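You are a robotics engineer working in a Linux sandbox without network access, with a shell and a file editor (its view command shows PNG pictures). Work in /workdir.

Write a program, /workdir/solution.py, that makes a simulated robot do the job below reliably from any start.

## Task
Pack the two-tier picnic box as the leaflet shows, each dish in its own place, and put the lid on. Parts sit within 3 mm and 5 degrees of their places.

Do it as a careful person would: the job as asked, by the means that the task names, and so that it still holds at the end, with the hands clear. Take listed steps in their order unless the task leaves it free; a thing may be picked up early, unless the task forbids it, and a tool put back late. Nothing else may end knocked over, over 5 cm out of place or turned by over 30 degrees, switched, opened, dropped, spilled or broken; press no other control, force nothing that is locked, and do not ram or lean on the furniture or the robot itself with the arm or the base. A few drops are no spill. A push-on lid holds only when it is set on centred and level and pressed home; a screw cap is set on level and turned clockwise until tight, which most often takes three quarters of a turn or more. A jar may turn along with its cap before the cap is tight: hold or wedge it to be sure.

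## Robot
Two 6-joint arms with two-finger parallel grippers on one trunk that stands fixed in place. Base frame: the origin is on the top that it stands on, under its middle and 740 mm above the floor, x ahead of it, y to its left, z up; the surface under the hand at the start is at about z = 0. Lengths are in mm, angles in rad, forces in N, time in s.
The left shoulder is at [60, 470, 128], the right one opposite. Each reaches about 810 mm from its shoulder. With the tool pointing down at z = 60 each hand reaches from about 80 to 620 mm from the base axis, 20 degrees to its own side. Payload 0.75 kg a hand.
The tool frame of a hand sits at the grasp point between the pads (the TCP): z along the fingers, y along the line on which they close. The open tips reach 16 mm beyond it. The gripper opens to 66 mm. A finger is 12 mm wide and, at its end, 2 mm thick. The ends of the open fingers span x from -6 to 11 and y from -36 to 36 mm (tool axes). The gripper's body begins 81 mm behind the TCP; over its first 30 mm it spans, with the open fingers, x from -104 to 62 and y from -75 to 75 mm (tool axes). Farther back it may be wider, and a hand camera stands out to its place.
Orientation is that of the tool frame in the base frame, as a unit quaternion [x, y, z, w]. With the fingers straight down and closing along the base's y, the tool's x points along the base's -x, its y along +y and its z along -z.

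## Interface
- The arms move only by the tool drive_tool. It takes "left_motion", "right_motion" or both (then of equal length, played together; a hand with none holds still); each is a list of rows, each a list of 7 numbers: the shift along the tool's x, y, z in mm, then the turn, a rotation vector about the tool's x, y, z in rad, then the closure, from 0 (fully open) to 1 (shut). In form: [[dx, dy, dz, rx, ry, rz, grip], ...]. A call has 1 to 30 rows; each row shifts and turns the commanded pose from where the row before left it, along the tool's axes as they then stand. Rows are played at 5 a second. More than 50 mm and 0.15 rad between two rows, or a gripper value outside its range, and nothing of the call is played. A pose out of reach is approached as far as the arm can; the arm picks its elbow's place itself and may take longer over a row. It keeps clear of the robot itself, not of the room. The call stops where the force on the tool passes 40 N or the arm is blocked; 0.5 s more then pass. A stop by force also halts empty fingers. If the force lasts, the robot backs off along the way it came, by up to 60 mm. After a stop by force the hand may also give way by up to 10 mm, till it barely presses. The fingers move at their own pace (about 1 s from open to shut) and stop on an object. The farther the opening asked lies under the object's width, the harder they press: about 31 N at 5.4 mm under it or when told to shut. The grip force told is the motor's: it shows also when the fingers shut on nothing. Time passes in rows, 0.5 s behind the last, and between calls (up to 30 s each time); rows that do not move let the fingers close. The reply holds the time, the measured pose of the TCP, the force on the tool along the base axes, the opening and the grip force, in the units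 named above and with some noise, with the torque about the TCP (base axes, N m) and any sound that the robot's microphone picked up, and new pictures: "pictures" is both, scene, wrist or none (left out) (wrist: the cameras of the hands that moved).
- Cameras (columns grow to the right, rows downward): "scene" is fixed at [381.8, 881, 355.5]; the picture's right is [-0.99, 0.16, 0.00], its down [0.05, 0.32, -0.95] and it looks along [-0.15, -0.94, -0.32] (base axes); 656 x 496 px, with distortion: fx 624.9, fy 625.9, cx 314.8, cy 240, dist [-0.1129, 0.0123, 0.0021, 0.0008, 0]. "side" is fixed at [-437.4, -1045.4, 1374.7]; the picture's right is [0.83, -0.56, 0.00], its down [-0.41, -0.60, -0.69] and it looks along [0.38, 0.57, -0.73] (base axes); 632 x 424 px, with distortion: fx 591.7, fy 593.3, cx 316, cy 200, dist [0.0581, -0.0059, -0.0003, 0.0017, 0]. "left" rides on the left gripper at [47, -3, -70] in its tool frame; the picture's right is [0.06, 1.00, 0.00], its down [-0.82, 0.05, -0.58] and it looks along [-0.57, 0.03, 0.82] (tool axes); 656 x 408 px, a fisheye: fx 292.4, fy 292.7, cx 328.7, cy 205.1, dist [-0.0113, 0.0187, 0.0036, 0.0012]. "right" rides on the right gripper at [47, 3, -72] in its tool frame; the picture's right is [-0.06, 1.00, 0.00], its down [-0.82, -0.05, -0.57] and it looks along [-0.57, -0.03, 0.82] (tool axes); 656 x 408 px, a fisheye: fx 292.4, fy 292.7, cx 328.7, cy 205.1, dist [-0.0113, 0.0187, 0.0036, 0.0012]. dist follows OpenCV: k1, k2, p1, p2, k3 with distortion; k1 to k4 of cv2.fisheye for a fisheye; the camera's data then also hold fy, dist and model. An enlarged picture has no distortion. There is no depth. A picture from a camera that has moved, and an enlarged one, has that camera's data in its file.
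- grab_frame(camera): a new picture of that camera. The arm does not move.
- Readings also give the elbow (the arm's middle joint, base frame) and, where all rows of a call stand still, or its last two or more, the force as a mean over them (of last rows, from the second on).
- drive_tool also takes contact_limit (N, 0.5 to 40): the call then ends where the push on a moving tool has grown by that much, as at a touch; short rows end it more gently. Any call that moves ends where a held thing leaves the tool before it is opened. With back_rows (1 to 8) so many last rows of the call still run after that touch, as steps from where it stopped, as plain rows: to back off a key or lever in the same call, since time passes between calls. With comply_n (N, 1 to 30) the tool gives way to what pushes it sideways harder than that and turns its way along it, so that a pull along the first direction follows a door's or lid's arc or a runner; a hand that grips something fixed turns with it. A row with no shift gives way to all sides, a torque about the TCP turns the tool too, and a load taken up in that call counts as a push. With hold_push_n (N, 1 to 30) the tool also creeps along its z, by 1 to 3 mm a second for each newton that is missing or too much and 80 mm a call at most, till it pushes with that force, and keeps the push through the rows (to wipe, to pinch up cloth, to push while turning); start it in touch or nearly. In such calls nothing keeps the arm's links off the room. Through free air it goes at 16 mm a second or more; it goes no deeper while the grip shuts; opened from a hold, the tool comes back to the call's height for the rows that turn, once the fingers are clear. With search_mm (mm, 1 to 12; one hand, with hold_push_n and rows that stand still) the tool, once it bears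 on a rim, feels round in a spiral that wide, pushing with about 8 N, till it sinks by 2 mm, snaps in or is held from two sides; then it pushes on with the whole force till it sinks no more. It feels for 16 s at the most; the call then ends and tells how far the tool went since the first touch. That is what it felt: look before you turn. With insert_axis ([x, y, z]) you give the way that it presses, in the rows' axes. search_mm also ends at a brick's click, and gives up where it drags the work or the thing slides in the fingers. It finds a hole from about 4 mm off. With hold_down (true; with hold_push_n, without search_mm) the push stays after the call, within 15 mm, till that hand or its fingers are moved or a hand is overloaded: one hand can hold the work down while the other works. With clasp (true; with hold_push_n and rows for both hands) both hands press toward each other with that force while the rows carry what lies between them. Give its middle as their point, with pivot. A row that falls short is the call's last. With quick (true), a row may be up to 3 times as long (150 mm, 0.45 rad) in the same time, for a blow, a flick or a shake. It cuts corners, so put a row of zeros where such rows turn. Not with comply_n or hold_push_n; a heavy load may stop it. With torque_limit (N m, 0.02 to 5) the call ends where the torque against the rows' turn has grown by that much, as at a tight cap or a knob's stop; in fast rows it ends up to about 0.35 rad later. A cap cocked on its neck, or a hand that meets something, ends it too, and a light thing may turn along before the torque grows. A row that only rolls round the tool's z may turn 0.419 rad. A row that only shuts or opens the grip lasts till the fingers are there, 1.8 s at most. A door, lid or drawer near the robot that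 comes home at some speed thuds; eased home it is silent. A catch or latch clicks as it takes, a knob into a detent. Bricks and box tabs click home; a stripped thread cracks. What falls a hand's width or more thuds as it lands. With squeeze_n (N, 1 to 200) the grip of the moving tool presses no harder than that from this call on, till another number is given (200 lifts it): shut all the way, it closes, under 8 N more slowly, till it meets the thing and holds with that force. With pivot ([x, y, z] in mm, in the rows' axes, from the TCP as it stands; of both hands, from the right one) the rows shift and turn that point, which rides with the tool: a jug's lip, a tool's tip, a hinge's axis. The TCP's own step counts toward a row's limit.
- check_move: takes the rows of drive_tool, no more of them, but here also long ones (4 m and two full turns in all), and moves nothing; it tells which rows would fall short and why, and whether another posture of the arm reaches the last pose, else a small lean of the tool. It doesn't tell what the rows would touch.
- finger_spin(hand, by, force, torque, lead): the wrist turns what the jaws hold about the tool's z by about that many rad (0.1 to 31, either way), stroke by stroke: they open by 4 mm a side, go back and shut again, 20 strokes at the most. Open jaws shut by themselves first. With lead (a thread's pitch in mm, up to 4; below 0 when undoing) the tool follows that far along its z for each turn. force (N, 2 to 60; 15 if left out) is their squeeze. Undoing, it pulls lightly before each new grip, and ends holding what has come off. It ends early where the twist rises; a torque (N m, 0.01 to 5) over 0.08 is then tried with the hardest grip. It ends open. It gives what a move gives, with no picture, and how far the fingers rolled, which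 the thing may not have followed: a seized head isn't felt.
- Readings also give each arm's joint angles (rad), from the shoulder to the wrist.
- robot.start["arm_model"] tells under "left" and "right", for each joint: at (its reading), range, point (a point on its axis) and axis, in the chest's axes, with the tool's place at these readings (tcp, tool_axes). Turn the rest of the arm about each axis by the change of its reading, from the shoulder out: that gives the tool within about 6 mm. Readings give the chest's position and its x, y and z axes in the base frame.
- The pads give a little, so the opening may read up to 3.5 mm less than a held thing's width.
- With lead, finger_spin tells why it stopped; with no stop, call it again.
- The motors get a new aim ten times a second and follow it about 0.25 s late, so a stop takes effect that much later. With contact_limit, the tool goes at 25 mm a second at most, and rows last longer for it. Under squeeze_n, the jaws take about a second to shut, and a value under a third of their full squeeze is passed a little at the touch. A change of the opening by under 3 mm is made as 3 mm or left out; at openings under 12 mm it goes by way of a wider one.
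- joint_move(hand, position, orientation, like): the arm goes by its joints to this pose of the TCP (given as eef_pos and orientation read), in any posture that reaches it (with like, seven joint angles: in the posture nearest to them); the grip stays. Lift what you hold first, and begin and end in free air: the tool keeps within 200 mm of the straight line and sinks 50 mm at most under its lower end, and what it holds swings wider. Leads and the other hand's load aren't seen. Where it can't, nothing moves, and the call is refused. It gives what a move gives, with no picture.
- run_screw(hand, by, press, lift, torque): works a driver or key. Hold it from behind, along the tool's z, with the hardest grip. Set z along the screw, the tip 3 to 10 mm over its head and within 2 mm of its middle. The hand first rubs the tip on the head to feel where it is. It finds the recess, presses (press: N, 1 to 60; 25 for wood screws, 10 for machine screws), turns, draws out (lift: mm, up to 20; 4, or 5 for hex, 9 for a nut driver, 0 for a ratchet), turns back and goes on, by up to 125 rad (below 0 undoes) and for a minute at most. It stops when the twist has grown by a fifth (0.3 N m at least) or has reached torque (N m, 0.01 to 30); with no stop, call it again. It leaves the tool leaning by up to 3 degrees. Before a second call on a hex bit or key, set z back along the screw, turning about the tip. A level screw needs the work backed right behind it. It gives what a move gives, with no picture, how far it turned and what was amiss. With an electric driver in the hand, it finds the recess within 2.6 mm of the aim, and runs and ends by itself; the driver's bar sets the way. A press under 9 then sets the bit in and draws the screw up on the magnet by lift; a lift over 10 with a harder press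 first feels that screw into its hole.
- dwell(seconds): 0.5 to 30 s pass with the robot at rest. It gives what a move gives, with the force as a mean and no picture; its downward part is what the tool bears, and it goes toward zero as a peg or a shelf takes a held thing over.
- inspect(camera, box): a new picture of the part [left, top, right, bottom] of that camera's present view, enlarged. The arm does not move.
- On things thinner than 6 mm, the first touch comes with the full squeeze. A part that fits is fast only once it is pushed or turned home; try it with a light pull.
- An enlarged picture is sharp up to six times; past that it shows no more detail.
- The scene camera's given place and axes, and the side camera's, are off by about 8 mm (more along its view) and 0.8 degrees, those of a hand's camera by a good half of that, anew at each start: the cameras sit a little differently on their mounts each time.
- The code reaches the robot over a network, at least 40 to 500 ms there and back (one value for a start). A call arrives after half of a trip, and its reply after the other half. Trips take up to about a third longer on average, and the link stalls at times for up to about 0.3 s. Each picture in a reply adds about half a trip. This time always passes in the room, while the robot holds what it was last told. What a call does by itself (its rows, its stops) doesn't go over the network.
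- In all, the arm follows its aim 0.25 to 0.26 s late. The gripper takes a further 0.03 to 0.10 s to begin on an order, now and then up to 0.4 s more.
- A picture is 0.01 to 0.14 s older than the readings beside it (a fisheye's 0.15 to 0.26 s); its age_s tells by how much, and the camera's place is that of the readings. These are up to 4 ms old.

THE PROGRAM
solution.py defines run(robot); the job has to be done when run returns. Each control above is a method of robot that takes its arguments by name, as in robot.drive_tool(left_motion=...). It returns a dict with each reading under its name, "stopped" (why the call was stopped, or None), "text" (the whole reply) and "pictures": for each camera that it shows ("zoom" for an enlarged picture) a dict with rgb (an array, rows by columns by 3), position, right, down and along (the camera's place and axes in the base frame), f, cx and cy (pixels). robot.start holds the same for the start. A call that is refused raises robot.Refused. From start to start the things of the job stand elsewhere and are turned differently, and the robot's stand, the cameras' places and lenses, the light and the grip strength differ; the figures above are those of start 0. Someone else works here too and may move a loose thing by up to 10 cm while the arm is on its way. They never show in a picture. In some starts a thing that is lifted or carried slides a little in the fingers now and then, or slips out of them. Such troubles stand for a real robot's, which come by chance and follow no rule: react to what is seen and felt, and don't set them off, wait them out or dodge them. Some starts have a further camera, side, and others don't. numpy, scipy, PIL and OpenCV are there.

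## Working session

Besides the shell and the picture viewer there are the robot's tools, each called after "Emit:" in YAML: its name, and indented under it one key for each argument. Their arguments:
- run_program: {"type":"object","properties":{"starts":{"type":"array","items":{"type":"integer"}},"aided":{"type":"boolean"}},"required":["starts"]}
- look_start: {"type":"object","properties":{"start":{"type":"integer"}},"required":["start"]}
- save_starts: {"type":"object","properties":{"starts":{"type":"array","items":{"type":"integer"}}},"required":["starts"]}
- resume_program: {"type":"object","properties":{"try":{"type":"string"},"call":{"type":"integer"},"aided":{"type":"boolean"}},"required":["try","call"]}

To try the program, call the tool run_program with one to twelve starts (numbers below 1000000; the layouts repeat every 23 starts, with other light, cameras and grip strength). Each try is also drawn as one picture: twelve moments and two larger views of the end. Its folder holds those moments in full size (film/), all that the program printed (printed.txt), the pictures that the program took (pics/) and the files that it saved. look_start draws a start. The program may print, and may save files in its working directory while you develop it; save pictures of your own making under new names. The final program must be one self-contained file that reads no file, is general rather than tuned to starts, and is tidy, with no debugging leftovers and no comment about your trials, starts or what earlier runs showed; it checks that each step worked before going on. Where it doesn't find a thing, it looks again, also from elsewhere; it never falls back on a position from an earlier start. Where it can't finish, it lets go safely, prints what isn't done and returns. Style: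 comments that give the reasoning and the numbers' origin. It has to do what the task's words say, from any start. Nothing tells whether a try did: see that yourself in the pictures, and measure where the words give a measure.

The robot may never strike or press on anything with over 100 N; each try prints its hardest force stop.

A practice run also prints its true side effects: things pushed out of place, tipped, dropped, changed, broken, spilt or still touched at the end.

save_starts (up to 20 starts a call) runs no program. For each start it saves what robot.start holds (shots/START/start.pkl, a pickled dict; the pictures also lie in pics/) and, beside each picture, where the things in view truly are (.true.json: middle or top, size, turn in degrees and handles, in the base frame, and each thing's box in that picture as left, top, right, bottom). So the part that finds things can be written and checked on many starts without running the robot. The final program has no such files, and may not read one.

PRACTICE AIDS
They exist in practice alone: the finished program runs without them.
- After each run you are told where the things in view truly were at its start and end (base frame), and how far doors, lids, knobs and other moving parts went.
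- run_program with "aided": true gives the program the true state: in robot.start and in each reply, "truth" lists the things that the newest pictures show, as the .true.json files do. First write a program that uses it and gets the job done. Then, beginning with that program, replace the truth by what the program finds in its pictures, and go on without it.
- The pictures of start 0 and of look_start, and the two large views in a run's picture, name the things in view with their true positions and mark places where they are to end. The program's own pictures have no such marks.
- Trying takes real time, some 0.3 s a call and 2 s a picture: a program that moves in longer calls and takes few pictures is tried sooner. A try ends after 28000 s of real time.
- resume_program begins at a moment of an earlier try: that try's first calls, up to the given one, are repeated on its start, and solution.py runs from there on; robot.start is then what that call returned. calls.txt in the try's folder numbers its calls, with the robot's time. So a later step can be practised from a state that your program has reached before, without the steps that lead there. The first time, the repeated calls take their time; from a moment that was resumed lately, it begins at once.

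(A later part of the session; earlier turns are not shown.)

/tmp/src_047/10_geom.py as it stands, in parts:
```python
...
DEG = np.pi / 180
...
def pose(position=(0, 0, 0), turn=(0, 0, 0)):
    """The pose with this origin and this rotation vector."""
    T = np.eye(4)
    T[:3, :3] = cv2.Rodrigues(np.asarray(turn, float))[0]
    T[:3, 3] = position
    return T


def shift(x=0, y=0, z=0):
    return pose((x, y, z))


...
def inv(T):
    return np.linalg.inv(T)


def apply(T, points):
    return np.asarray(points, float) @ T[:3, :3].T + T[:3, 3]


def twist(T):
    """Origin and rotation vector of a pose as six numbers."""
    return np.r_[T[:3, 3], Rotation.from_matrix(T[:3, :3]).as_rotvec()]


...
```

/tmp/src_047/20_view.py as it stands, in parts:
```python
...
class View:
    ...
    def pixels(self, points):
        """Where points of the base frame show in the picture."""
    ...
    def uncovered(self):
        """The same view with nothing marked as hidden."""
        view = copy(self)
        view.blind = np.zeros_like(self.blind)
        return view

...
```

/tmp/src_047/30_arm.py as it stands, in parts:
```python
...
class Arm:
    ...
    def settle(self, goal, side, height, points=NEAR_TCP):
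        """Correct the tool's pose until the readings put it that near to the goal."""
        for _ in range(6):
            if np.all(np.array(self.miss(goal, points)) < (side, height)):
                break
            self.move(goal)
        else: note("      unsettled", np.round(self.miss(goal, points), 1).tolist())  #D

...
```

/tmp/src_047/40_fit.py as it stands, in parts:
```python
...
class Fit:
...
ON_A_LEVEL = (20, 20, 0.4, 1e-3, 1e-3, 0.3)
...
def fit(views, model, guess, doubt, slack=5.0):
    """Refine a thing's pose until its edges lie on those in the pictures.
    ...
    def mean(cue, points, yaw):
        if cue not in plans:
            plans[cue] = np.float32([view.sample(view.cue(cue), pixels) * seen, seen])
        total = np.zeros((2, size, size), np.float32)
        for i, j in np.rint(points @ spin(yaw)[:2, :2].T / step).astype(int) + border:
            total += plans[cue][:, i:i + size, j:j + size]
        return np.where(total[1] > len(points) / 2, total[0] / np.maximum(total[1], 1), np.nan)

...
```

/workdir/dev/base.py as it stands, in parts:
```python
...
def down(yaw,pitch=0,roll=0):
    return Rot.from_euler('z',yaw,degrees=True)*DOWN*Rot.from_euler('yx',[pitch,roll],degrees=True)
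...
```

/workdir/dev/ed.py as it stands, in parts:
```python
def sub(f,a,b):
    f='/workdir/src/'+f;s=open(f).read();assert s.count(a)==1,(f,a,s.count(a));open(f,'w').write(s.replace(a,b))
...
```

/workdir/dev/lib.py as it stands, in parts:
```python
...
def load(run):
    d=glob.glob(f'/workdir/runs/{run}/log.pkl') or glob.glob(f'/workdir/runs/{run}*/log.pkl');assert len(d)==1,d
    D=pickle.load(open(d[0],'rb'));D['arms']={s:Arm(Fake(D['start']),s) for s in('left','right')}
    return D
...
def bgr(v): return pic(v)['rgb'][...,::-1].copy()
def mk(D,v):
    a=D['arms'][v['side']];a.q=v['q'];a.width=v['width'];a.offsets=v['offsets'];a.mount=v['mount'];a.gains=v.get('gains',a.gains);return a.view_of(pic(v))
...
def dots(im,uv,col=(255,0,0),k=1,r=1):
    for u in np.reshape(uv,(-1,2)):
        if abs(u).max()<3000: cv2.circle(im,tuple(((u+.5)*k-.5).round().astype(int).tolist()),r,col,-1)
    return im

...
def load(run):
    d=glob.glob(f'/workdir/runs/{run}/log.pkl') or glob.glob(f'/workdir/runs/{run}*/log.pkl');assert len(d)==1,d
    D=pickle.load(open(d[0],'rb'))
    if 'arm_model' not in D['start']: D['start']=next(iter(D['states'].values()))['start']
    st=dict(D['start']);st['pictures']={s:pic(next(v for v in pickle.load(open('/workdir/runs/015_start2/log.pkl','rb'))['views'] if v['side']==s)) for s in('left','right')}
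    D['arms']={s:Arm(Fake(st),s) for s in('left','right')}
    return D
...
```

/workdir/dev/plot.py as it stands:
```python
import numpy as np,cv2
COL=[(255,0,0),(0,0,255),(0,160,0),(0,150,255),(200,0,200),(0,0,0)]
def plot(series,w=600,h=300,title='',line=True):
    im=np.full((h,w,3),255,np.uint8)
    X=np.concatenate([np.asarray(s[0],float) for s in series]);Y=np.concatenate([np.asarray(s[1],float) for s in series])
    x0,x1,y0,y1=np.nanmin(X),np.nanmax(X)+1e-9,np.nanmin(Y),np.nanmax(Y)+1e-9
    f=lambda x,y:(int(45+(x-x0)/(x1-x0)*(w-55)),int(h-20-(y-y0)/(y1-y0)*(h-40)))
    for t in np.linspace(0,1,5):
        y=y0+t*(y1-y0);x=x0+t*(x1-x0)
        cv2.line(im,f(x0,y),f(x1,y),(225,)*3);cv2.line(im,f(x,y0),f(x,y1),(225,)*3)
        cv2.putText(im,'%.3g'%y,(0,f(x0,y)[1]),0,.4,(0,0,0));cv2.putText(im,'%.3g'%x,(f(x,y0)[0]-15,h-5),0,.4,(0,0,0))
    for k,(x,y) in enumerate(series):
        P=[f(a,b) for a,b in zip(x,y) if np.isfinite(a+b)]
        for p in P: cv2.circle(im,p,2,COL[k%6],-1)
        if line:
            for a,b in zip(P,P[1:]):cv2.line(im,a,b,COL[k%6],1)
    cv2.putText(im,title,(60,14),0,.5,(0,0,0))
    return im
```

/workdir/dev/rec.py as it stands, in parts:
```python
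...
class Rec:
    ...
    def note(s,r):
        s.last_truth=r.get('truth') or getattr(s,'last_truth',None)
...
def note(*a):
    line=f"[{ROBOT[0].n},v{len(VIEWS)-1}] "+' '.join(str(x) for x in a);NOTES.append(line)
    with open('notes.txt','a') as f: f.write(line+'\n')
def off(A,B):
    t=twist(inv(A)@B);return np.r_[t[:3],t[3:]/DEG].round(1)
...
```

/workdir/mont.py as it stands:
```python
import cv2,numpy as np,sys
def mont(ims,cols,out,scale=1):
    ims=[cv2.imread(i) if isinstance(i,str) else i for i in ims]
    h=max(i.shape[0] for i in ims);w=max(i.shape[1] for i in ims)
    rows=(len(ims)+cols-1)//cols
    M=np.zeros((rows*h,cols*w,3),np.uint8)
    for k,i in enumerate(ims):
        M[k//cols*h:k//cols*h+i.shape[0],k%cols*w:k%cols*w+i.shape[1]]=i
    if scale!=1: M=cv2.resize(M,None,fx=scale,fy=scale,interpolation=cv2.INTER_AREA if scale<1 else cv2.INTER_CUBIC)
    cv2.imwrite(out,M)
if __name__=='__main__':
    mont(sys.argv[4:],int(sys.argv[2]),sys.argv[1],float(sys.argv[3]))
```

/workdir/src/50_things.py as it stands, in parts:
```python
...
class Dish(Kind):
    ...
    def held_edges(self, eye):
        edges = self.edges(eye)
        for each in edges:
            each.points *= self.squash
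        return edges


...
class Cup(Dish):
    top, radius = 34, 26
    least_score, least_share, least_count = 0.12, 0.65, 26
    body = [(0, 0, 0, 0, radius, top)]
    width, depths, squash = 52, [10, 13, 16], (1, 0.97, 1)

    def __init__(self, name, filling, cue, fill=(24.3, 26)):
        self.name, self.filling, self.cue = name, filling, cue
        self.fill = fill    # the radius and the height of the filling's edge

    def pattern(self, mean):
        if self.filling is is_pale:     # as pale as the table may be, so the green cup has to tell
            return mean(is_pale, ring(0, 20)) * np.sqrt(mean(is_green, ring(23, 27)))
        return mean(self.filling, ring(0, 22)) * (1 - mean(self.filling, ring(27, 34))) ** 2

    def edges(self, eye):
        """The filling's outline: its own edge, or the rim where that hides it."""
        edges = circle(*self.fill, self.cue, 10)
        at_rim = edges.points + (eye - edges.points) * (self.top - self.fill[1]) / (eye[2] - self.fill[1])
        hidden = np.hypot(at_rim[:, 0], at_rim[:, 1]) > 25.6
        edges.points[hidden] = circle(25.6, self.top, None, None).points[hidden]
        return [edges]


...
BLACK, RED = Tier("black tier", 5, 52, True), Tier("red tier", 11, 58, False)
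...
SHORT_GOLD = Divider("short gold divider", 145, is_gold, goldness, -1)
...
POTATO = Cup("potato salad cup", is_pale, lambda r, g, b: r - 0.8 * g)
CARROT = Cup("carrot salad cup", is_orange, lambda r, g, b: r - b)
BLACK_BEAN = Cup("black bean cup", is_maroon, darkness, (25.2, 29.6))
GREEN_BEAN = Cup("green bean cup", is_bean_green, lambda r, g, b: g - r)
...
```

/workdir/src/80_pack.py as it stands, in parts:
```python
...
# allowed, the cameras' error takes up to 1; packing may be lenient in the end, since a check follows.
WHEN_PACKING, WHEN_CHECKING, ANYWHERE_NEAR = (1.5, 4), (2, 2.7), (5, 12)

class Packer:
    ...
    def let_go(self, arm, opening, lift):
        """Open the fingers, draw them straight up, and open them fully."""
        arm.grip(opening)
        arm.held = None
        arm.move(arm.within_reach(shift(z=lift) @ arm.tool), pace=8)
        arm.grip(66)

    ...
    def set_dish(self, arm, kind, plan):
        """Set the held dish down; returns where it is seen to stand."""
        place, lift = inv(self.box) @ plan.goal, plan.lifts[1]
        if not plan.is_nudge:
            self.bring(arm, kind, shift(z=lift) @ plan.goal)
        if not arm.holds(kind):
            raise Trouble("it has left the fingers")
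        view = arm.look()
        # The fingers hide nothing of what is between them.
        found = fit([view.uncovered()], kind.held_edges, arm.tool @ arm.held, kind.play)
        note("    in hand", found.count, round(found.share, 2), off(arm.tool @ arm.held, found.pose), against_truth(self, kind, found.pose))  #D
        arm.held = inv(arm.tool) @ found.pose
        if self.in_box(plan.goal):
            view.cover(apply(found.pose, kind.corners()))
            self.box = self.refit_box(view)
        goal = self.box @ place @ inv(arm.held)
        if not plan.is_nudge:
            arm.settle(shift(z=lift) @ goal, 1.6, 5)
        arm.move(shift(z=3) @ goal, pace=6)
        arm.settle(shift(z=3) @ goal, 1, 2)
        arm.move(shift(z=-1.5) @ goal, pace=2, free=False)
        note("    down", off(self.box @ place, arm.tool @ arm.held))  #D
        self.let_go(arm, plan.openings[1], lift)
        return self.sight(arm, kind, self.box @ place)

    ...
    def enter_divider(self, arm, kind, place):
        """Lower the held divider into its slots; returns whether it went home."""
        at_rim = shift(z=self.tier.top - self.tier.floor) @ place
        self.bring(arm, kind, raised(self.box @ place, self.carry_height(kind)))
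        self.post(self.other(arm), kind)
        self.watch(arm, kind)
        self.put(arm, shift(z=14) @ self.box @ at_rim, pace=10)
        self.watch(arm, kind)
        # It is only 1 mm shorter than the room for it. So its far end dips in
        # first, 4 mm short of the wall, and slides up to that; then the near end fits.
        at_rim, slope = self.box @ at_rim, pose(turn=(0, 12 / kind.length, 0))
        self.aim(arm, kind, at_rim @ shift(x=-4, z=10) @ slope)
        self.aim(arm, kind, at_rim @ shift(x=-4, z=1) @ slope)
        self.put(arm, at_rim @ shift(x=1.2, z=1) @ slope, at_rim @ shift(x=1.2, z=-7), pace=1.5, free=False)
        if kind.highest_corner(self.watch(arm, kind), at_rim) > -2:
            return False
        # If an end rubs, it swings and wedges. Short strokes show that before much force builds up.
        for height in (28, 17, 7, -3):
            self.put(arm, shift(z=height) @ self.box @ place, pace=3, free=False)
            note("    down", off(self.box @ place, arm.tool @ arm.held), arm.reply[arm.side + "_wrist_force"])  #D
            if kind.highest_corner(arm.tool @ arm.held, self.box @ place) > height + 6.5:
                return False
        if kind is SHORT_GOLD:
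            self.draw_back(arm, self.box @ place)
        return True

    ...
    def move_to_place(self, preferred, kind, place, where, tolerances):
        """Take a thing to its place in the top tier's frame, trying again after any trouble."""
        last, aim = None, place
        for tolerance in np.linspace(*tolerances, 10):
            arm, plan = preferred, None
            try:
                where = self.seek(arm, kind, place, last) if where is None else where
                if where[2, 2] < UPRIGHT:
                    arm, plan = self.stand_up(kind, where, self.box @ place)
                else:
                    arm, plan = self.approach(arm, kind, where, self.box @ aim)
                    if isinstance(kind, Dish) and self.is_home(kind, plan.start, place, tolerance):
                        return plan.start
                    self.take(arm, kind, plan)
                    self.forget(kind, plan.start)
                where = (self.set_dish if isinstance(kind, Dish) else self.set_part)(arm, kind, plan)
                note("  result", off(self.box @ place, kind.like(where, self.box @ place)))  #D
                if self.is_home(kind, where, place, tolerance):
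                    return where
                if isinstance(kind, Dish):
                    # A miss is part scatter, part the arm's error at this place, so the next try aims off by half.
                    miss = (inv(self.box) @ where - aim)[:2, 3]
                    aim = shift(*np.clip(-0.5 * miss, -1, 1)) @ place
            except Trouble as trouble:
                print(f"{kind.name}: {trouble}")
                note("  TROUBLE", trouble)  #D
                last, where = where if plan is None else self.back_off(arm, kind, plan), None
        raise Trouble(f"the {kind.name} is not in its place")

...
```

```bash
cd /workdir && cat > dev/t72.py <<'EOF'
exec(open('dev/lib.py').read())
from multiprocessing import Pool
def one(r):
    D=load(r);first=D['states']['ready']['packer']['first_box'];out=[];E=[]
    for tag in('green divider','lid'):
        V=[v for v in D['views'] if v['tag']==tag and v['picture'].get('model')!='fisheye' and v['held'] is None]
        if not V: continue
        for v in (V[0],V[-1]) if tag[0]=='g' else (V[0],):
            w=mk(D,v);ref=shift(z=46)@first
            f=fit([w],RED.edges,ref,ON_A_LEVEL)
            g=[t['centre'][:2] for t in v['truth'] if t['name'] in('red tier','green divider') and abs(t['centre'][0]-340)<8 and t['centre'][2]<78]
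            b=[t['centre'][:2] for t in v['truth'] if 'gold' in t['name']]
            out.append(f"{tag[0]}{v['side'][0]}{(f.pose-ref)[:3,3].round(1)} {f.count} T{np.mean(g,0)-(340,0) if g else ''}")
            if g and tag[0]=='g': E.append((f.pose-ref)[:2,3]-np.mean(g,0)+(340,0))
    return r[-7:]+' '+' '.join(out)+f" B{np.mean(b,0)-(340,0) if b else ''}",E
if __name__=='__main__':
    R=Pool(6).map(one,[d.split('/')[-1] for d in sorted(glob.glob(f'/workdir/runs/{sys.argv[1]}*'))])
    for l,_ in R: print(' '.join(l.split()))
    E=np.array(sum((e for _,e in R),[]));print(E.mean(0),E.std(0))
EOF
python3 dev/t72.py 050
python3 - <<'EOF'
import glob,re,numpy as np,collections
first=collections.defaultdict(list);later=collections.defaultdict(list)
for d in sorted(glob.glob('/workdir/runs/050*')+glob.glob('/workdir/runs/045*')):
    n=0;kind=None;chk=[0,0];nchk=[0,0];phase=None
    for l in open(d+'/notes.txt'):
        b=l.split('] ',1)[-1].strip()
        m=re.match(r'plan (.*?) [LR] ',b)
        if m:
            kind=m[1]
            if phase is not None: nchk[phase]+=1
        if b.startswith('STATE'):
            n=0;phase=0 if b.startswith('STATE green bean cup 0') else 1 if b.startswith('STATE sushi roll 0') else None
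        if b.startswith('result') and kind.split()[-1] in('cup','barrel','roll'):
            v=[float(x) for x in re.findall(r'-?\d+\.?\d*',b)]
            (first if n==0 and phase is None else later)[kind.split()[-1]].append(v[:2]);n+=1
            if phase is not None: chk[phase]+=1
    print(d[-11:],'check looks',nchk,'nudges',chk,end='; ')
print()
for name,S in(('first',first),('later',later)):
    for k,v in S.items():
        v=np.array(v);r=np.hypot(*v.T);print(name,k,len(v),v.mean(0).round(2),v.std(0).round(2),[f'{(r<t).mean():.2f}' for t in(1,1.2,1.5,2,3)])
EOF
```

```text
tart100 gl[0.3 1. 0.4] 267 T[-1. 1.] gl[-0.3 -0.2 0.4] 333 T[-1. 0.] lr[-1.8 -0.9 0.6] 322 T[-0.5 0. ] B[-1. 0.]
start89 gl[0.8 1.1 0.3] 285 T[1. 1.] gl[-0.3 1.6 0.2] 339 T[-0.5 1.5] lr[-1.6 0.2 -1.1] 358 T[-0.5 1.5] B[0. 1.]
start90 gl[1.1 0.9 0.4] 280 T[1. 1.] gl[0.5 0.9 0.3] 343 T[0.5 1.5] lr[-0.6 0.4 1.1] 357 T[0.5 1.5] B[1. 1.]
start91 gl[ 0.1 -0.5 0.5] 277 T[0. 0.] gl[-0.6 -0.5 0.3] 333 T[-1. 0.5] lr[-1.9 -0.5 0.5] 353 T[-1. 0.] B[0. 0.]
start92 gr[-0.3 0.8 -0.1] 278 T[1. 0.] gr[-0.2 0.4 -0.2] 342 T[1. 0.] lr[-1.9 -0. 0.3] 347 T[1. 0.] B[0. 0.]
start93 gl[1. 1.1 0. ] 272 T[0. 1.] gl[ 0.1 -0.4 -0.4] 323 T[-0.5 -0.5] lr[-2. -0.7 -0.4] 332 T[0. 0.] B[-0.5 0.5]
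start94 gr[ 2.3 -0.2 1.4] 269 T[0. 0.] gr[ 2.7 -0.3 1.5] 342 T[ 0. -0.5] lr[-0.6 -1.4 -1. ] 344 T[ 0. -0.5] B[-0.5 -1. ]
start95 gl[0.5 0.5 0.6] 275 T[0. 0.] gl[0.9 1. 0.4] 348 T[1. 1.] lr[-1.2 -1.1 -0.9] 316 T[1. 0.] B[0. 0.]
start96 gl[0.9 1.6 0. ] 276 T[0. 1.] gl[ 0.6 1. -0.1] 345 T[0. 1.] lr[-2.8 0.5 -0. ] 344 T[0. 1.] B[0. 1.]
start97 gl[-0.4 0.2 0.4] 279 T[-1. 0.] gl[-0.6 -0.1 0.2] 330 T[-1. 0.] lr[-2.7 -1.6 -1.7] 358 T[-1. -1.] B[-1. 0.]
start98 gl[0.7 0.8 0.4] 276 T[0. 0.] gl[0.9 0.9 0.3] 343 T[0.5 0.5] lr[-2.7 -0.8 -1.2] 352 T[0. 0.] B[0. 0.]
start99 gl[0.6 1. 0.5] 277 T[0. 1.] gl[-0.1 0.3 0.4] 333 T[0. 0.5] lr[-1.7 -0.6 0.1] 360 T[0. 0.5] B[0. 1.]
[0.47 0.05] [0.85 0.41]
045_start65 check looks [4, 10] nudges [0, 0]; 045_start66 check looks [4, 22] nudges [0, 2]; 045_start67 check looks [4, 10] nudges [0, 0]; 045_start68 check looks [0, 0] nudges [0, 0]; 045_start69 check looks [4, 10] nudges [0, 0]; 045_start70 check looks [4, 10] nudges [0, 0]; 045_start71 check looks [4, 30] nudges [0, 2]; 045_start72 check looks [4, 10] nudges [0, 0]; 045_start73 check looks [4, 10] nudges [0, 0]; 045_start74 check looks [4, 10] nudges [0, 0]; 045_start75 check looks [4, 10] nudges [0, 0]; 045_start76 check looks [4, 10] nudges [0, 0]; 50_start100 check looks [4, 10] nudges [0, 0]; 050_start89 check looks [8, 10] nudges [1, 0]; 050_start90 check looks [4, 23] nudges [0, 3]; 050_start91 check looks [4, 10] nudges [0, 0]; 050_start92 check looks [4, 10] nudges [0, 0]; 050_start93 check looks [4, 10] nudges [0, 0]; 050_start94 check looks [4, 20] nudges [0, 1]; 050_start95 check looks [4, 10] nudges [0, 0]; 050_start96 check looks [4, 10] nudges [0, 0]; 050_start97 check looks [4, 10] nudges [0, 0]; 050_start98 check looks [9, 10] nudges [2, 0]; 050_start99 check looks [4, 10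] nudges [0, 0]; 
first cup 92 [-0.12  0.85] [0.94 0.99] ['0.37', '0.48', '0.68', '0.78', '0.96']
first barrel 69 [-0.54  0.18] [0.79 0.79] ['0.46', '0.61', '0.75', '0.93', '1.00']
first roll 92 [0.04 0.08] [0.84 0.87] ['0.57', '0.72', '0.78', '0.92', '0.98']
later cup 29 [-0.2   0.14] [1.25 0.91] ['0.28', '0.48', '0.62', '0.76', '0.97']
later barrel 36 [-0.43 -0.29] [0.86 0.98] ['0.42', '0.56', '0.72', '0.86', '1.00']
later roll 44 [0.31 0.33] [1.23 0.89] ['0.34', '0.45', '0.64', '0.80', '0.93']
```

```bash
cd /workdir && cat > dev/t73.py <<'EOF'
import glob,re,sys,numpy as np,collections
P=[];rows=[]
for d in sorted(sum((glob.glob(f'/workdir/runs/{b}*') for b in sys.argv[1].split(',')),[])):
    kind=None;prev=None;aim=np.zeros(2);down=None
    for l in open(d+'/notes.txt'):
        b=l.split('] ',1)[-1].strip()
        m=re.match(r'plan (.*?) ([LR]) ',b)
        if m:
            if (m[1],m[2])!=kind: prev=None;aim=np.zeros(2)
            kind=(m[1],m[2])
        if b.startswith('STATE') or b.startswith('TROUBLE'): prev=None;aim=np.zeros(2)
        if b.startswith('result') and kind[0].split()[-1] in('cup','barrel','roll'):
            v=np.array([float(x) for x in re.findall(r'-?\d+\.?\d*',b)][:2]);miss=v-aim
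            if prev is not None: P.append((*prev,*miss,*v));rows.append(kind)
            prev=miss;aim=np.clip(-0.5*miss,-1,1)
            if np.hypot(*v)<1.5: prev=None;aim=np.zeros(2)
P=np.array(P)
for k in('cup','barrel','roll',''):
    Q=P[[r[0].endswith(k) for r in rows]];Q=Q[np.hypot(Q[:,0],Q[:,1])<5]
    a,b=Q[:,:2].ravel(),Q[:,2:4].ravel();s=a@b/(a@a)
    print(k,len(Q),'slope %.2f'%s,'+-%.2f'%(np.std(b-s*a)/np.sqrt(a@a)),'resid sd %.2f'%np.std(b-s*a),'result rms %.2f'%np.sqrt((Q[:,4:]**2).mean()))
EOF
python3 dev/t73.py 045,050; grep -E "^\[[0-9]+,v[0-9]+\] +(plan|at grasp|in hand|down|result|unsettled)" runs/050_start90/notes.txt | tail -62 | head -44 | sed -E 's/ +/ /g;s/array//;s/\[ /[/g;s/ \]/]/g' | cut -c1-120
```

```text
cup 26 slope 0.24 +-0.08 resid sd 1.04 result rms 1.09
barrel 8 slope 0.20 +-0.11 resid sd 0.70 result rms 1.03
roll 18 slope 0.06 +-0.11 resid sd 1.06 result rms 1.28
 52 slope 0.18 +-0.06 resid sd 1.06 result rms 1.15
[463,v105] result [1.3 -0.9 0.3 0.4 -0.1 -0.7]
[464,v105] plan sushi roll R 9.0 (0, 0, 8, ([2.7, 4.2])) 90 91
[468,v106] plan sushi roll L 3.2 (0, 15, 8, ([4.6, 21.4])) -52 -37
[474,v107] at grasp [0.9 0.8]
[478,v108] in hand 40 0.83 [0. -0.1 0.6 -0.1 0. -0.] err[-0.5 -0.7 -0.3 0.]
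[485,v108] down [-0.1 2. -1.9 0.2 0. 0.1]
[489,v109] result [-2.1 0.5 0.3 0. 0.1 -0.6]
[490,v109] plan sushi roll L 6.4 (0, 15, 8, ([4.4, 5.4])) -30 -37
[495,v110] at grasp [0.9 0.1]
[498,v111] in hand 38 0.79 [0. -0.3 -1.2 -0.2 0.7 -0.] err[-0.9 -0.7 0.1 0.]
[505,v111] unsettled [0.7, 1.1]
[506,v111] down [1.1 0.6 -1.2 -0.2 -0.2 0.]
[510,v112] result [0.6 0.5 0.3 -0.1 -0. -0.7]
[511,v112] plan sushi roll L 2.7 (0, 10, 8, ([4.8, 19.3])) -7 -44
[518,v113] at grasp [1. 0.6]
[522,v114] in hand 39 0.81 [-0. -0.5 -0.5 -0.7 0.8 -0.] err[0.1 -0.7 -0.5 0.]
[525,v114] down [0.2 -0. -1.1 0. 0.1 -0.1]
[529,v115] result [0.3 -0.2 0.2 -0.1 -0.1 -0.7]
[530,v115] plan sushi roll L 3.9 (0, 0, 8, ([3.1, 61.])) -15 -89
[537,v116] at grasp [1. 1.5]
[541,v117] in hand 38 0.79 [0. -0.1 -2. -0.1 -0.2 -0.] err[-0.2 -1.7 -2.1 0.] tilt 1
[545,v117] down [-0.3 -1. -0.2 0. -0. 0.4]
[549,v118] result [-0.2 -0.8 -0. 0. 0. 0.1]
[551,v118] plan rice barrel R 8.8 (0, 0, 14, ([3.4, 3.4])) 1 1
[556,v120] plan rice barrel R 8.1 (0, 0, 14, ([3.4, 4.])) 1 1
[560,v121] plan rice barrel L 1.4 (0, 0, 17, ([14.9, 14.9])) 1 1
[565,v123] plan rice barrel L 1.4 (0, 0, 17, ([14.9, 14.4])) 1 1
[568,v124] plan rice barrel L 8.9 (0, 0, 14, ([3.4, 3.4])) 1 1
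[573,v126] plan rice barrel L 6.9 (0, 0, 14, ([23.1, 3.])) -1 0
[579,v127] at grasp [1.2 0.7]
[583,v128] in hand 22 0.42 [0. -1.2 1. 0.2 -2.4 -0.] err[-1.7 -1.1 3. -69.8] tilt 93
[592,v128] down [0.4 -0.3 1.3 -0.2 -0.2 0.2]
[596,v129] result [0.6 -0.8 -0. -0. 0. -1.1]
[609,v130] plan rice barrel L 0.3 (0, 0, 17, ([21.9, 21.2])) -1 0
[612,v131] plan rice barrel L 0.2 (0, 0, 17, ([21.9, 20.8])) -9 0
[618,v132] at grasp [0.7 0.3]
[621,v133] in hand 21 0.4 [0. 0.3 -0.2 -0. 0.4 0.] err[1.5 -0.2 -0.8 1.2]
[624,v133] down [0.3 0.2 -0.1 -0.2 0.1 0.3]
[628,v134] result [0.5 -0. -0.1 0. 0. -0.5]
[631,v135] plan rice barrel L 3.4 (0, 0, 14, ([3.4, 22.7])) 0 1
[636,v136] at grasp [0.7 0.8]
[640,v137] in hand 26 0.5 [0. -0.2 -1.8 0.1 -0.1 -0.] err[1.5 -0.3 -2.4 0.2]
[644,v137] down [1.8 0.1 -1.9 0.3 -0.2 0.]
[648,v138] result [0.1 0. -0.3 0. 0. 0.2]
```

```bash
cd /workdir && cat > dev/t74.py <<'EOF'
import glob,re,sys,numpy as np
P=[];rows=[]
num=lambda b:[float(x) for x in re.findall(r'-?\d+\.?\d*',b)]
for d in sorted(sum((glob.glob(f'/workdir/runs/{b}*') for b in sys.argv[1].split(',')),[])):
    kind=None;first=True
    for l in open(d+'/notes.txt'):
        b=l.split('] ',1)[-1].strip()
        m=re.match(r'plan (.*?) ([LR]) ',b)
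        if m: kind=(m[1],m[2]);yaw=num(b)[-1];uns=0
        if b.startswith('STATE'): first='green bean cup 0' not in b and 'sushi roll 0' not in b
        if b.startswith('unsettled'): uns=1
        if b.startswith('down'): down=num(b)[:3]
        if b.startswith('result') and kind[0].split()[-1] in('cup','barrel','roll'):
            a=np.radians(yaw+90-90*('barrel' in kind[0]));R=np.array([[np.cos(a),-np.sin(a)],[np.sin(a),np.cos(a)]])
            if first: P.append((*R@down[:2],down[2],*num(b)[:2],uns));rows.append(kind)
            first=False
P=np.array(P)
for k in sorted({(r[0].split()[-1],r[1]) for r in rows}):
    Q=P[[(r[0].split()[-1],r[1])==k for r in rows]];Q=Q[np.hypot(Q[:,3],Q[:,4])<5]
    a,b=Q[:,:2]-Q[:,:2].mean(0),Q[:,3:5]-Q[:,3:5].mean(0);s=(a*b).sum()/(a*a).sum()
    print(k,len(Q),'down',Q[:,:3].mean(0).round(2),Q[:,:3].std(0).round(2),'result',Q[:,3:5].mean(0).round(2),b.std(0).round(2),'slope %.2f'%s,'result-down',(Q[:,3:5]-Q[:,:2]).mean(0).round(2),(b-a).std(0).round(2),'unsettled',Q[:,5].mean().round(2))
EOF
python3 dev/t74.py 045,050
```

```text
('barrel', 'L') 69 down [-0.14 -0.01 -1.43] [0.58 0.65 1.03] result [-0.54  0.18] [0.79 0.79] slope 0.87 result-down [-0.4   0.19] [0.48 0.67] unsettled 0.03
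('cup', 'R') 92 down [-0.02 -0.03 -0.72] [0.82 0.8  1.54] result [-0.12  0.85] [0.94 0.99] slope 0.97 result-down [-0.1   0.88] [0.44 0.66] unsettled 0.03
('roll', 'L') 92 down [ 0.06  0.04 -0.87] [0.75 0.63 0.99] result [0.04 0.08] [0.84 0.87] slope 0.88 result-down [-0.02  0.03] [0.58 0.64] unsettled 0.05
```

```bash
cd /workdir && cat > dev/t75.py <<'EOF'
import glob,re,sys,numpy as np
np.set_printoptions(precision=1,suppress=True,linewidth=200)
P=[];rows=[]
num=lambda b:[float(x) for x in re.findall(r'-?\d+\.?\d*',b)]
for d in sorted(sum((glob.glob(f'/workdir/runs/{b}*') for b in sys.argv[1].split(',')),[])):
    kind=None;first=True
    for l in open(d+'/notes.txt'):
        b=l.split('] ',1)[-1].strip()
        m=re.match(r'plan (.*?) ([LR]) ',b)
        if m: kind=(m[1],m[2]);n=num(b);yaw=n[-1];lean=n[2];depth=n[3];yaw0=n[-2]
        if b.startswith('STATE'): first='green bean cup 0' not in b and 'sushi roll 0' not in b
        if b.startswith('in hand'): ih=num(b)[2:11]
        if b.startswith('down'): down=num(b)[:3]
        if b.startswith('result') and kind[0].split()[-1] in('cup',):
            a=np.radians(yaw+90);R=np.array([[np.cos(a),-np.sin(a)],[np.sin(a),np.cos(a)]])
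            if first and len(ih)==9 and np.hypot(*num(b)[:2])<5: P.append((lean,depth,yaw,yaw0,*ih,*(R.T@num(b)[:2]-down[:2]),down[2]));rows.append(kind[0])
            first=False
P=np.array(P);rows=np.array(rows)
print('lean depth yaw yaw0 | in hand 6 | err 3 | result-down in tool frame 2, down z')
for k in sorted(set(rows)):
    Q=P[rows==k];print(k[:8],len(Q),Q.mean(0),'\n          ',Q.std(0))
for l in sorted(set(P[:,0])):
    Q=P[P[:,0]==l];print('lean',l,len(Q),Q.mean(0))
print(np.corrcoef(P.T)[13].round(2).tolist())
EOF
python3 dev/t75.py 045,050 2>/dev/null
```

```text
lean depth yaw yaw0 | in hand 6 | err 3 | result-down in tool frame 2, down z
black be 23 [10.  13.   7.9 66.1  0.   0.   1.1 -0.1 -1.7  0.  -0.4 -0.1  1.4  1.1 -0.2 -0.8] 
           [0.  0.  3.3 7.9 0.  0.3 0.5 0.2 0.4 0.  0.6 0.4 0.8 0.5 0.4 1.5]
carrot s 23 [-6.1 13.   4.3 24.7  0.  -0.   0.4 -0.  -0.   0.  -0.6 -0.1  0.7  0.3 -0.1 -1.3] 
           [ 4.9  0.   3.7 28.   0.   0.4  0.6  0.2  0.8  0.   0.7  0.5  0.6  0.9  0.3  1.6]
green be 23 [-5.  13.  29.7 60.1  0.   0.1  0.9 -0.  -2.4  0.  -0.2  0.2  1.   1.  -0.4 -0.5] 
           [ 0.   0.   0.8 18.5  0.   0.4  0.6  0.1  1.   0.   0.7  0.5  0.7  0.4  0.4  1. ]
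potato s 23 [15.9 11.7 24.2 66.2  0.   0.1  0.8 -0.1 -2.4  0.  -0.5  0.2  1.1  1.1 -0.1 -0.2] 
           [ 1.9  1.5  3.4 21.6  0.   0.4  0.4  0.2  0.5  0.   0.8  0.5  0.6  0.4  0.4  1.7]
lean -10.0 14 [-10.   13.    7.2  32.1   0.   -0.    0.7  -0.   -0.1   0.   -0.5  -0.2   0.7   0.1  -0.1  -1.5]
lean -5.0 23 [-5.  13.  29.7 60.1  0.   0.1  0.9 -0.  -2.4  0.  -0.2  0.2  1.   1.  -0.4 -0.5]
lean 0.0 9 [ 0.  13.  -0.2 13.3  0.   0.   0.1 -0.   0.1  0.  -0.6  0.1  0.9  0.7 -0.1 -0.9]
lean 10.0 23 [10.  13.   7.9 66.1  0.   0.   1.1 -0.1 -1.7  0.  -0.4 -0.1  1.4  1.1 -0.2 -0.8]
lean 15.0 19 [15.  12.1 24.5 67.9  0.   0.1  0.7 -0.1 -2.3  0.  -0.4  0.2  1.2  1.1  0.  -0.1]
lean 20.0 4 [20.  10.  23.  58.   0.   0.1  0.9 -0.1 -2.8  0.  -0.6  0.2  0.8  1.3 -0.4 -0.8]
[0.38, -0.1, 0.21, 0.41, nan, -0.1, 0.14, 0.03, -0.45, nan, -0.03, 0.07, 0.23, 1.0, -0.07, 0.07]
```

```bash
cd /workdir && cat > dev/t76.py <<'EOF'
exec(open('dev/lib.py').read())
from multiprocessing import Pool
K={k.name:k for k in(POTATO,CARROT,BLACK_BEAN,GREEN_BEAN)}
SQ=[(1,.97,1),(1.02,.97,1),(1.04,.97,1),(1,1,1),(1.03,.94,1)]
def one(r):
    D=load(r);out=[]
    for n,k in K.items():
        V=[v for v in D['views'] if v['tag']==n and v['held'] is not None and v['picture'].get('model')=='fisheye']
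        if not V: continue
        v=V[0];w=mk(D,v).uncovered();g=v['tool']@v['held'];row=[]
        for s in SQ:
            k.squash=s
            f=fit([w],k.held_edges,g,k.play);f2=fit([w],k.held_edges,g,(4,1,4,1e-3,1e-3,1e-3))
            t=twist(inv(g)@f.pose);t2=twist(inv(g)@f2.pose);row.append((t[2],t[4]/DEG,f.count,t2[0],t2[2],f2.count))
        out.append((n,row,apply(inv(g),w.pose[:3,3])))
        if r.endswith('91'):
            k.squash=SQ[0];im=bgr(v);im=cv2.resize(im,None,fx=4,fy=4,interpolation=cv2.INTER_CUBIC)
            for e in k.held_edges(apply(inv(g),w.pose[:3,3])): u=w.pixels(apply(g,e.points));dots(im,u,(255,0,0),4)
            c=(u.mean(0)*4).astype(int);cv2.imwrite(f'/tmp/ih_{n[:4]}.png',im[max(c[1]-300,0):c[1]+300,c[0]-340:c[0]+340])
    return out
if __name__=='__main__':
    R=sum(Pool(6).map(one,[d.split('/')[-1] for d in sorted(glob.glob(f'/workdir/runs/{sys.argv[1]}*'))]),[])
    for n in K:
        A=np.array([r[1] for r in R if r[0]==n]);print(n,np.mean([r[2] for r in R if r[0]==n],0).round())
        for i,s in enumerate(SQ): print('  ',s,A[:,i].mean(0).round(1),A[:,i].std(0).round(1))
    I=[cv2.resize(cv2.imread(f'/tmp/ih_{n[:4]}.png'),(510,450)) for n in K];cv2.imwrite('/tmp/ih.png',np.vstack([np.hstack(I[:2]),np.hstack(I[2:])]))
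EOF
python3 dev/t76.py 050
```

```text
potato salad cup [-63.   4.  94.]
   (1, 0.97, 1) [ 0.9 -2.2 37.4 -0.1  0.9 32.9] [0.4 0.3 2.2 1.  0.8 2.4]
   (1.02, 0.97, 1) [ 0.6 -1.4 38.2 -0.8  1.  33.9] [0.4 0.3 1.9 0.9 0.8 2.2]
   (1.04, 0.97, 1) [ 0.3 -0.6 38.8 -0.6  0.6 36.9] [0.4 0.3 1.6 0.6 0.7 1.9]
   (1, 1, 1) [ 0.6 -2.1 28.2  2.1 -1.  32.1] [0.4 0.3 2.5 1.  0.9 3.1]
   (1.03, 0.94, 1) [ 0.6 -1.2 31.6 -2.1  2.2 38. ] [0.4 0.3 3.8 0.6 0.6 1.4]
carrot salad cup [-34.   4. 111.]
   (1, 0.97, 1) [ 0.4  0.1 45.   0.2  0.2 45.2] [0.8 0.7 2.9 0.5 0.9 3.1]
   (1.02, 0.97, 1) [-0.3  0.9 45.4  0.5 -0.6 45.4] [0.7 0.7 2.3 0.5 0.8 2.1]
   (1.04, 0.97, 1) [-1.   1.8 44.5  0.8 -1.4 40.9] [0.7 0.7 2.7 0.4 0.8 2.9]
   (1, 1, 1) [-0.2  0.4 32.5  0.7 -1.2 38.2] [0.7 0.7 6.  0.6 1.1 5. ]
   (1.03, 0.94, 1) [-0.1  1.1 33.2  0.1  0.2 29.2] [0.9 0.7 7.1 0.3 0.8 4.8]
black bean cup [-56.   4.  98.]
   (1, 0.97, 1) [ 1.2 -1.7 38.  -0.9  1.6 33. ] [0.5 0.5 2.  0.5 0.4 1.9]
   (1.02, 0.97, 1) [ 0.8 -0.9 37.8 -0.7  1.2 36.2] [0.5 0.5 2.9 0.6 0.3 2.6]
   (1.04, 0.97, 1) [ 0.5 -0.1 37.7 -0.2  0.6 37.9] [0.5 0.5 2.8 0.6 0.2 2.5]
   (1, 1, 1) [ 0.9 -1.5 29.   1.  -0.1 29.3] [0.5 0.5 3.3 0.8 0.7 4.8]
   (1.03, 0.94, 1) [ 0.9 -0.9 30.4 -1.3  2.1 34.9] [0.6 0.5 3.7 0.5 0.3 3.4]
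green bean cup [-35.   4. 111.]
   (1, 0.97, 1) [ 0.8 -2.3 39.5 -1.   1.4 37.8] [0.6 1.1 4.4 0.7 0.7 6.3]
   (1.02, 0.97, 1) [ 0.1 -1.5 41.  -0.8  0.7 39.8] [0.6 1.2 3.6 0.6 0.6 4.4]
   (1.04, 0.97, 1) [-0.1 -0.6 39.1 -0.5  0.  40. ] [1.6 1.2 5.6 0.6 0.5 2.8]
   (1, 1, 1) [ 0.4 -2.4 32.3 -1.   1.1 31.7] [0.7 1.2 3.9 0.9 1.4 7.2]
   (1.03, 0.94, 1) [ 2.2 -1.5 25.1 -1.2  2.6 30.6] [2.7 1.1 3.5 0.5 1.8 4.4]
```

View /tmp/ih.png

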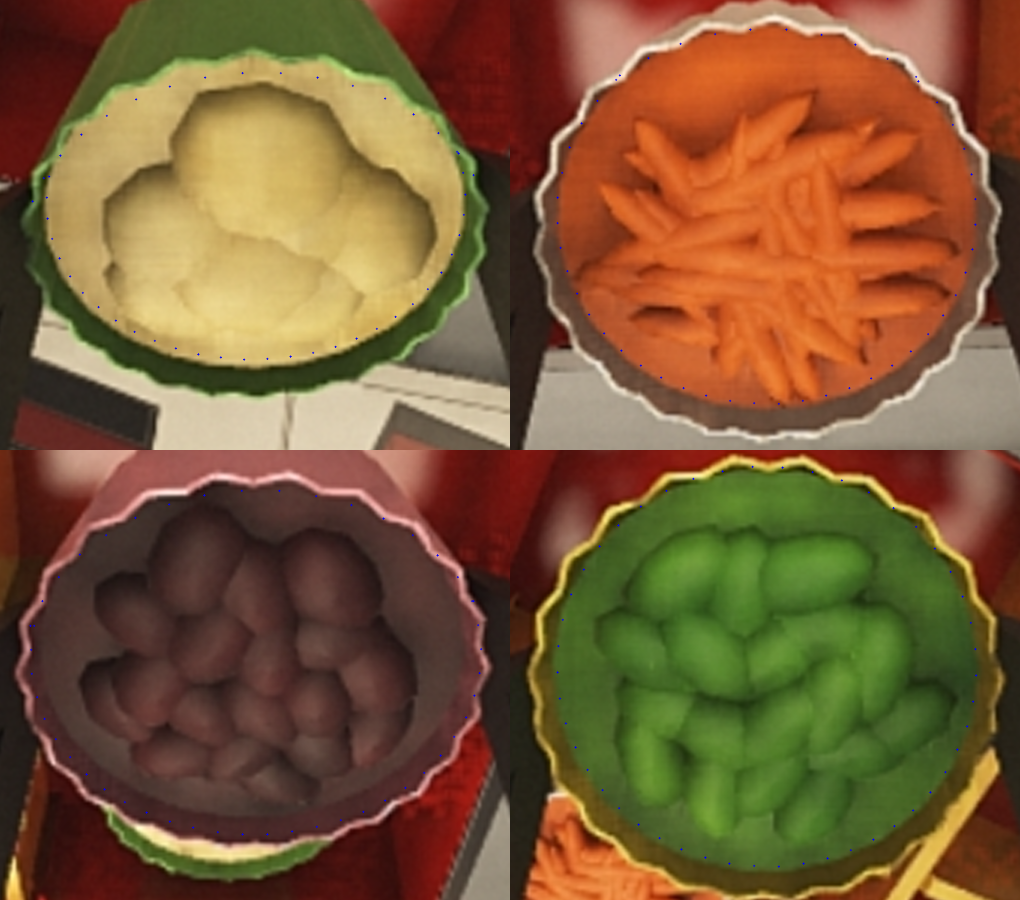

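```bash
cd /workdir && cat > /tmp/p.py <<'EOF'
exec(open('/workdir/dev/ed.py').read())
f='80_pack.py'
sub('50_things.py','[10, 13, 16], (1, 0.97, 1)','[10, 13, 16], (1.03, 0.97, 1)')
sub(f,'''        note("    down", off(self.box @ place, arm.tool @ arm.held))  #D
        self.let_go(arm, plan.openings[1], lift)''','''        note("    touch", off(self.box @ place, arm.tool @ arm.held))  #D
        # That step scatters by about a millimetre, which a slide on the floor takes out.
        arm.settle(shift(z=-0.5) @ goal, 0.7, 3, apply(arm.held, [(0, 0, kind.top / 2)]))
        note("    down", off(self.box @ place, arm.tool @ arm.held))  #D
        self.let_go(arm, plan.openings[1], lift)''')
sub(f,'''                    # A miss is part scatter, part the arm's error at this place, so the next try aims off by half.
''','''                    # A miss is mostly scatter. About a quarter of it recurs, so the next try aims off by that.
''')
sub(f,'np.clip(-0.5 * miss, -1, 1)','np.clip(-0.25 * miss, -1, 1)')
sub(f,'(1.5, 4), (2, 2.7), (5, 12)','(1.3, 4), (1.7, 2.7), (5, 12)')
sub(f,'''        if kind is SHORT_GOLD:
            self.draw_back''','''        if kind is SHORT_GOLD and arm is self.right:    # only the left camera has measured the untouched tier
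            self.draw_back''')
EOF
python3 /tmp/p.py && ./build.sh dev/rec.py dev/e15.py
```

```text
2113 solution.py
```

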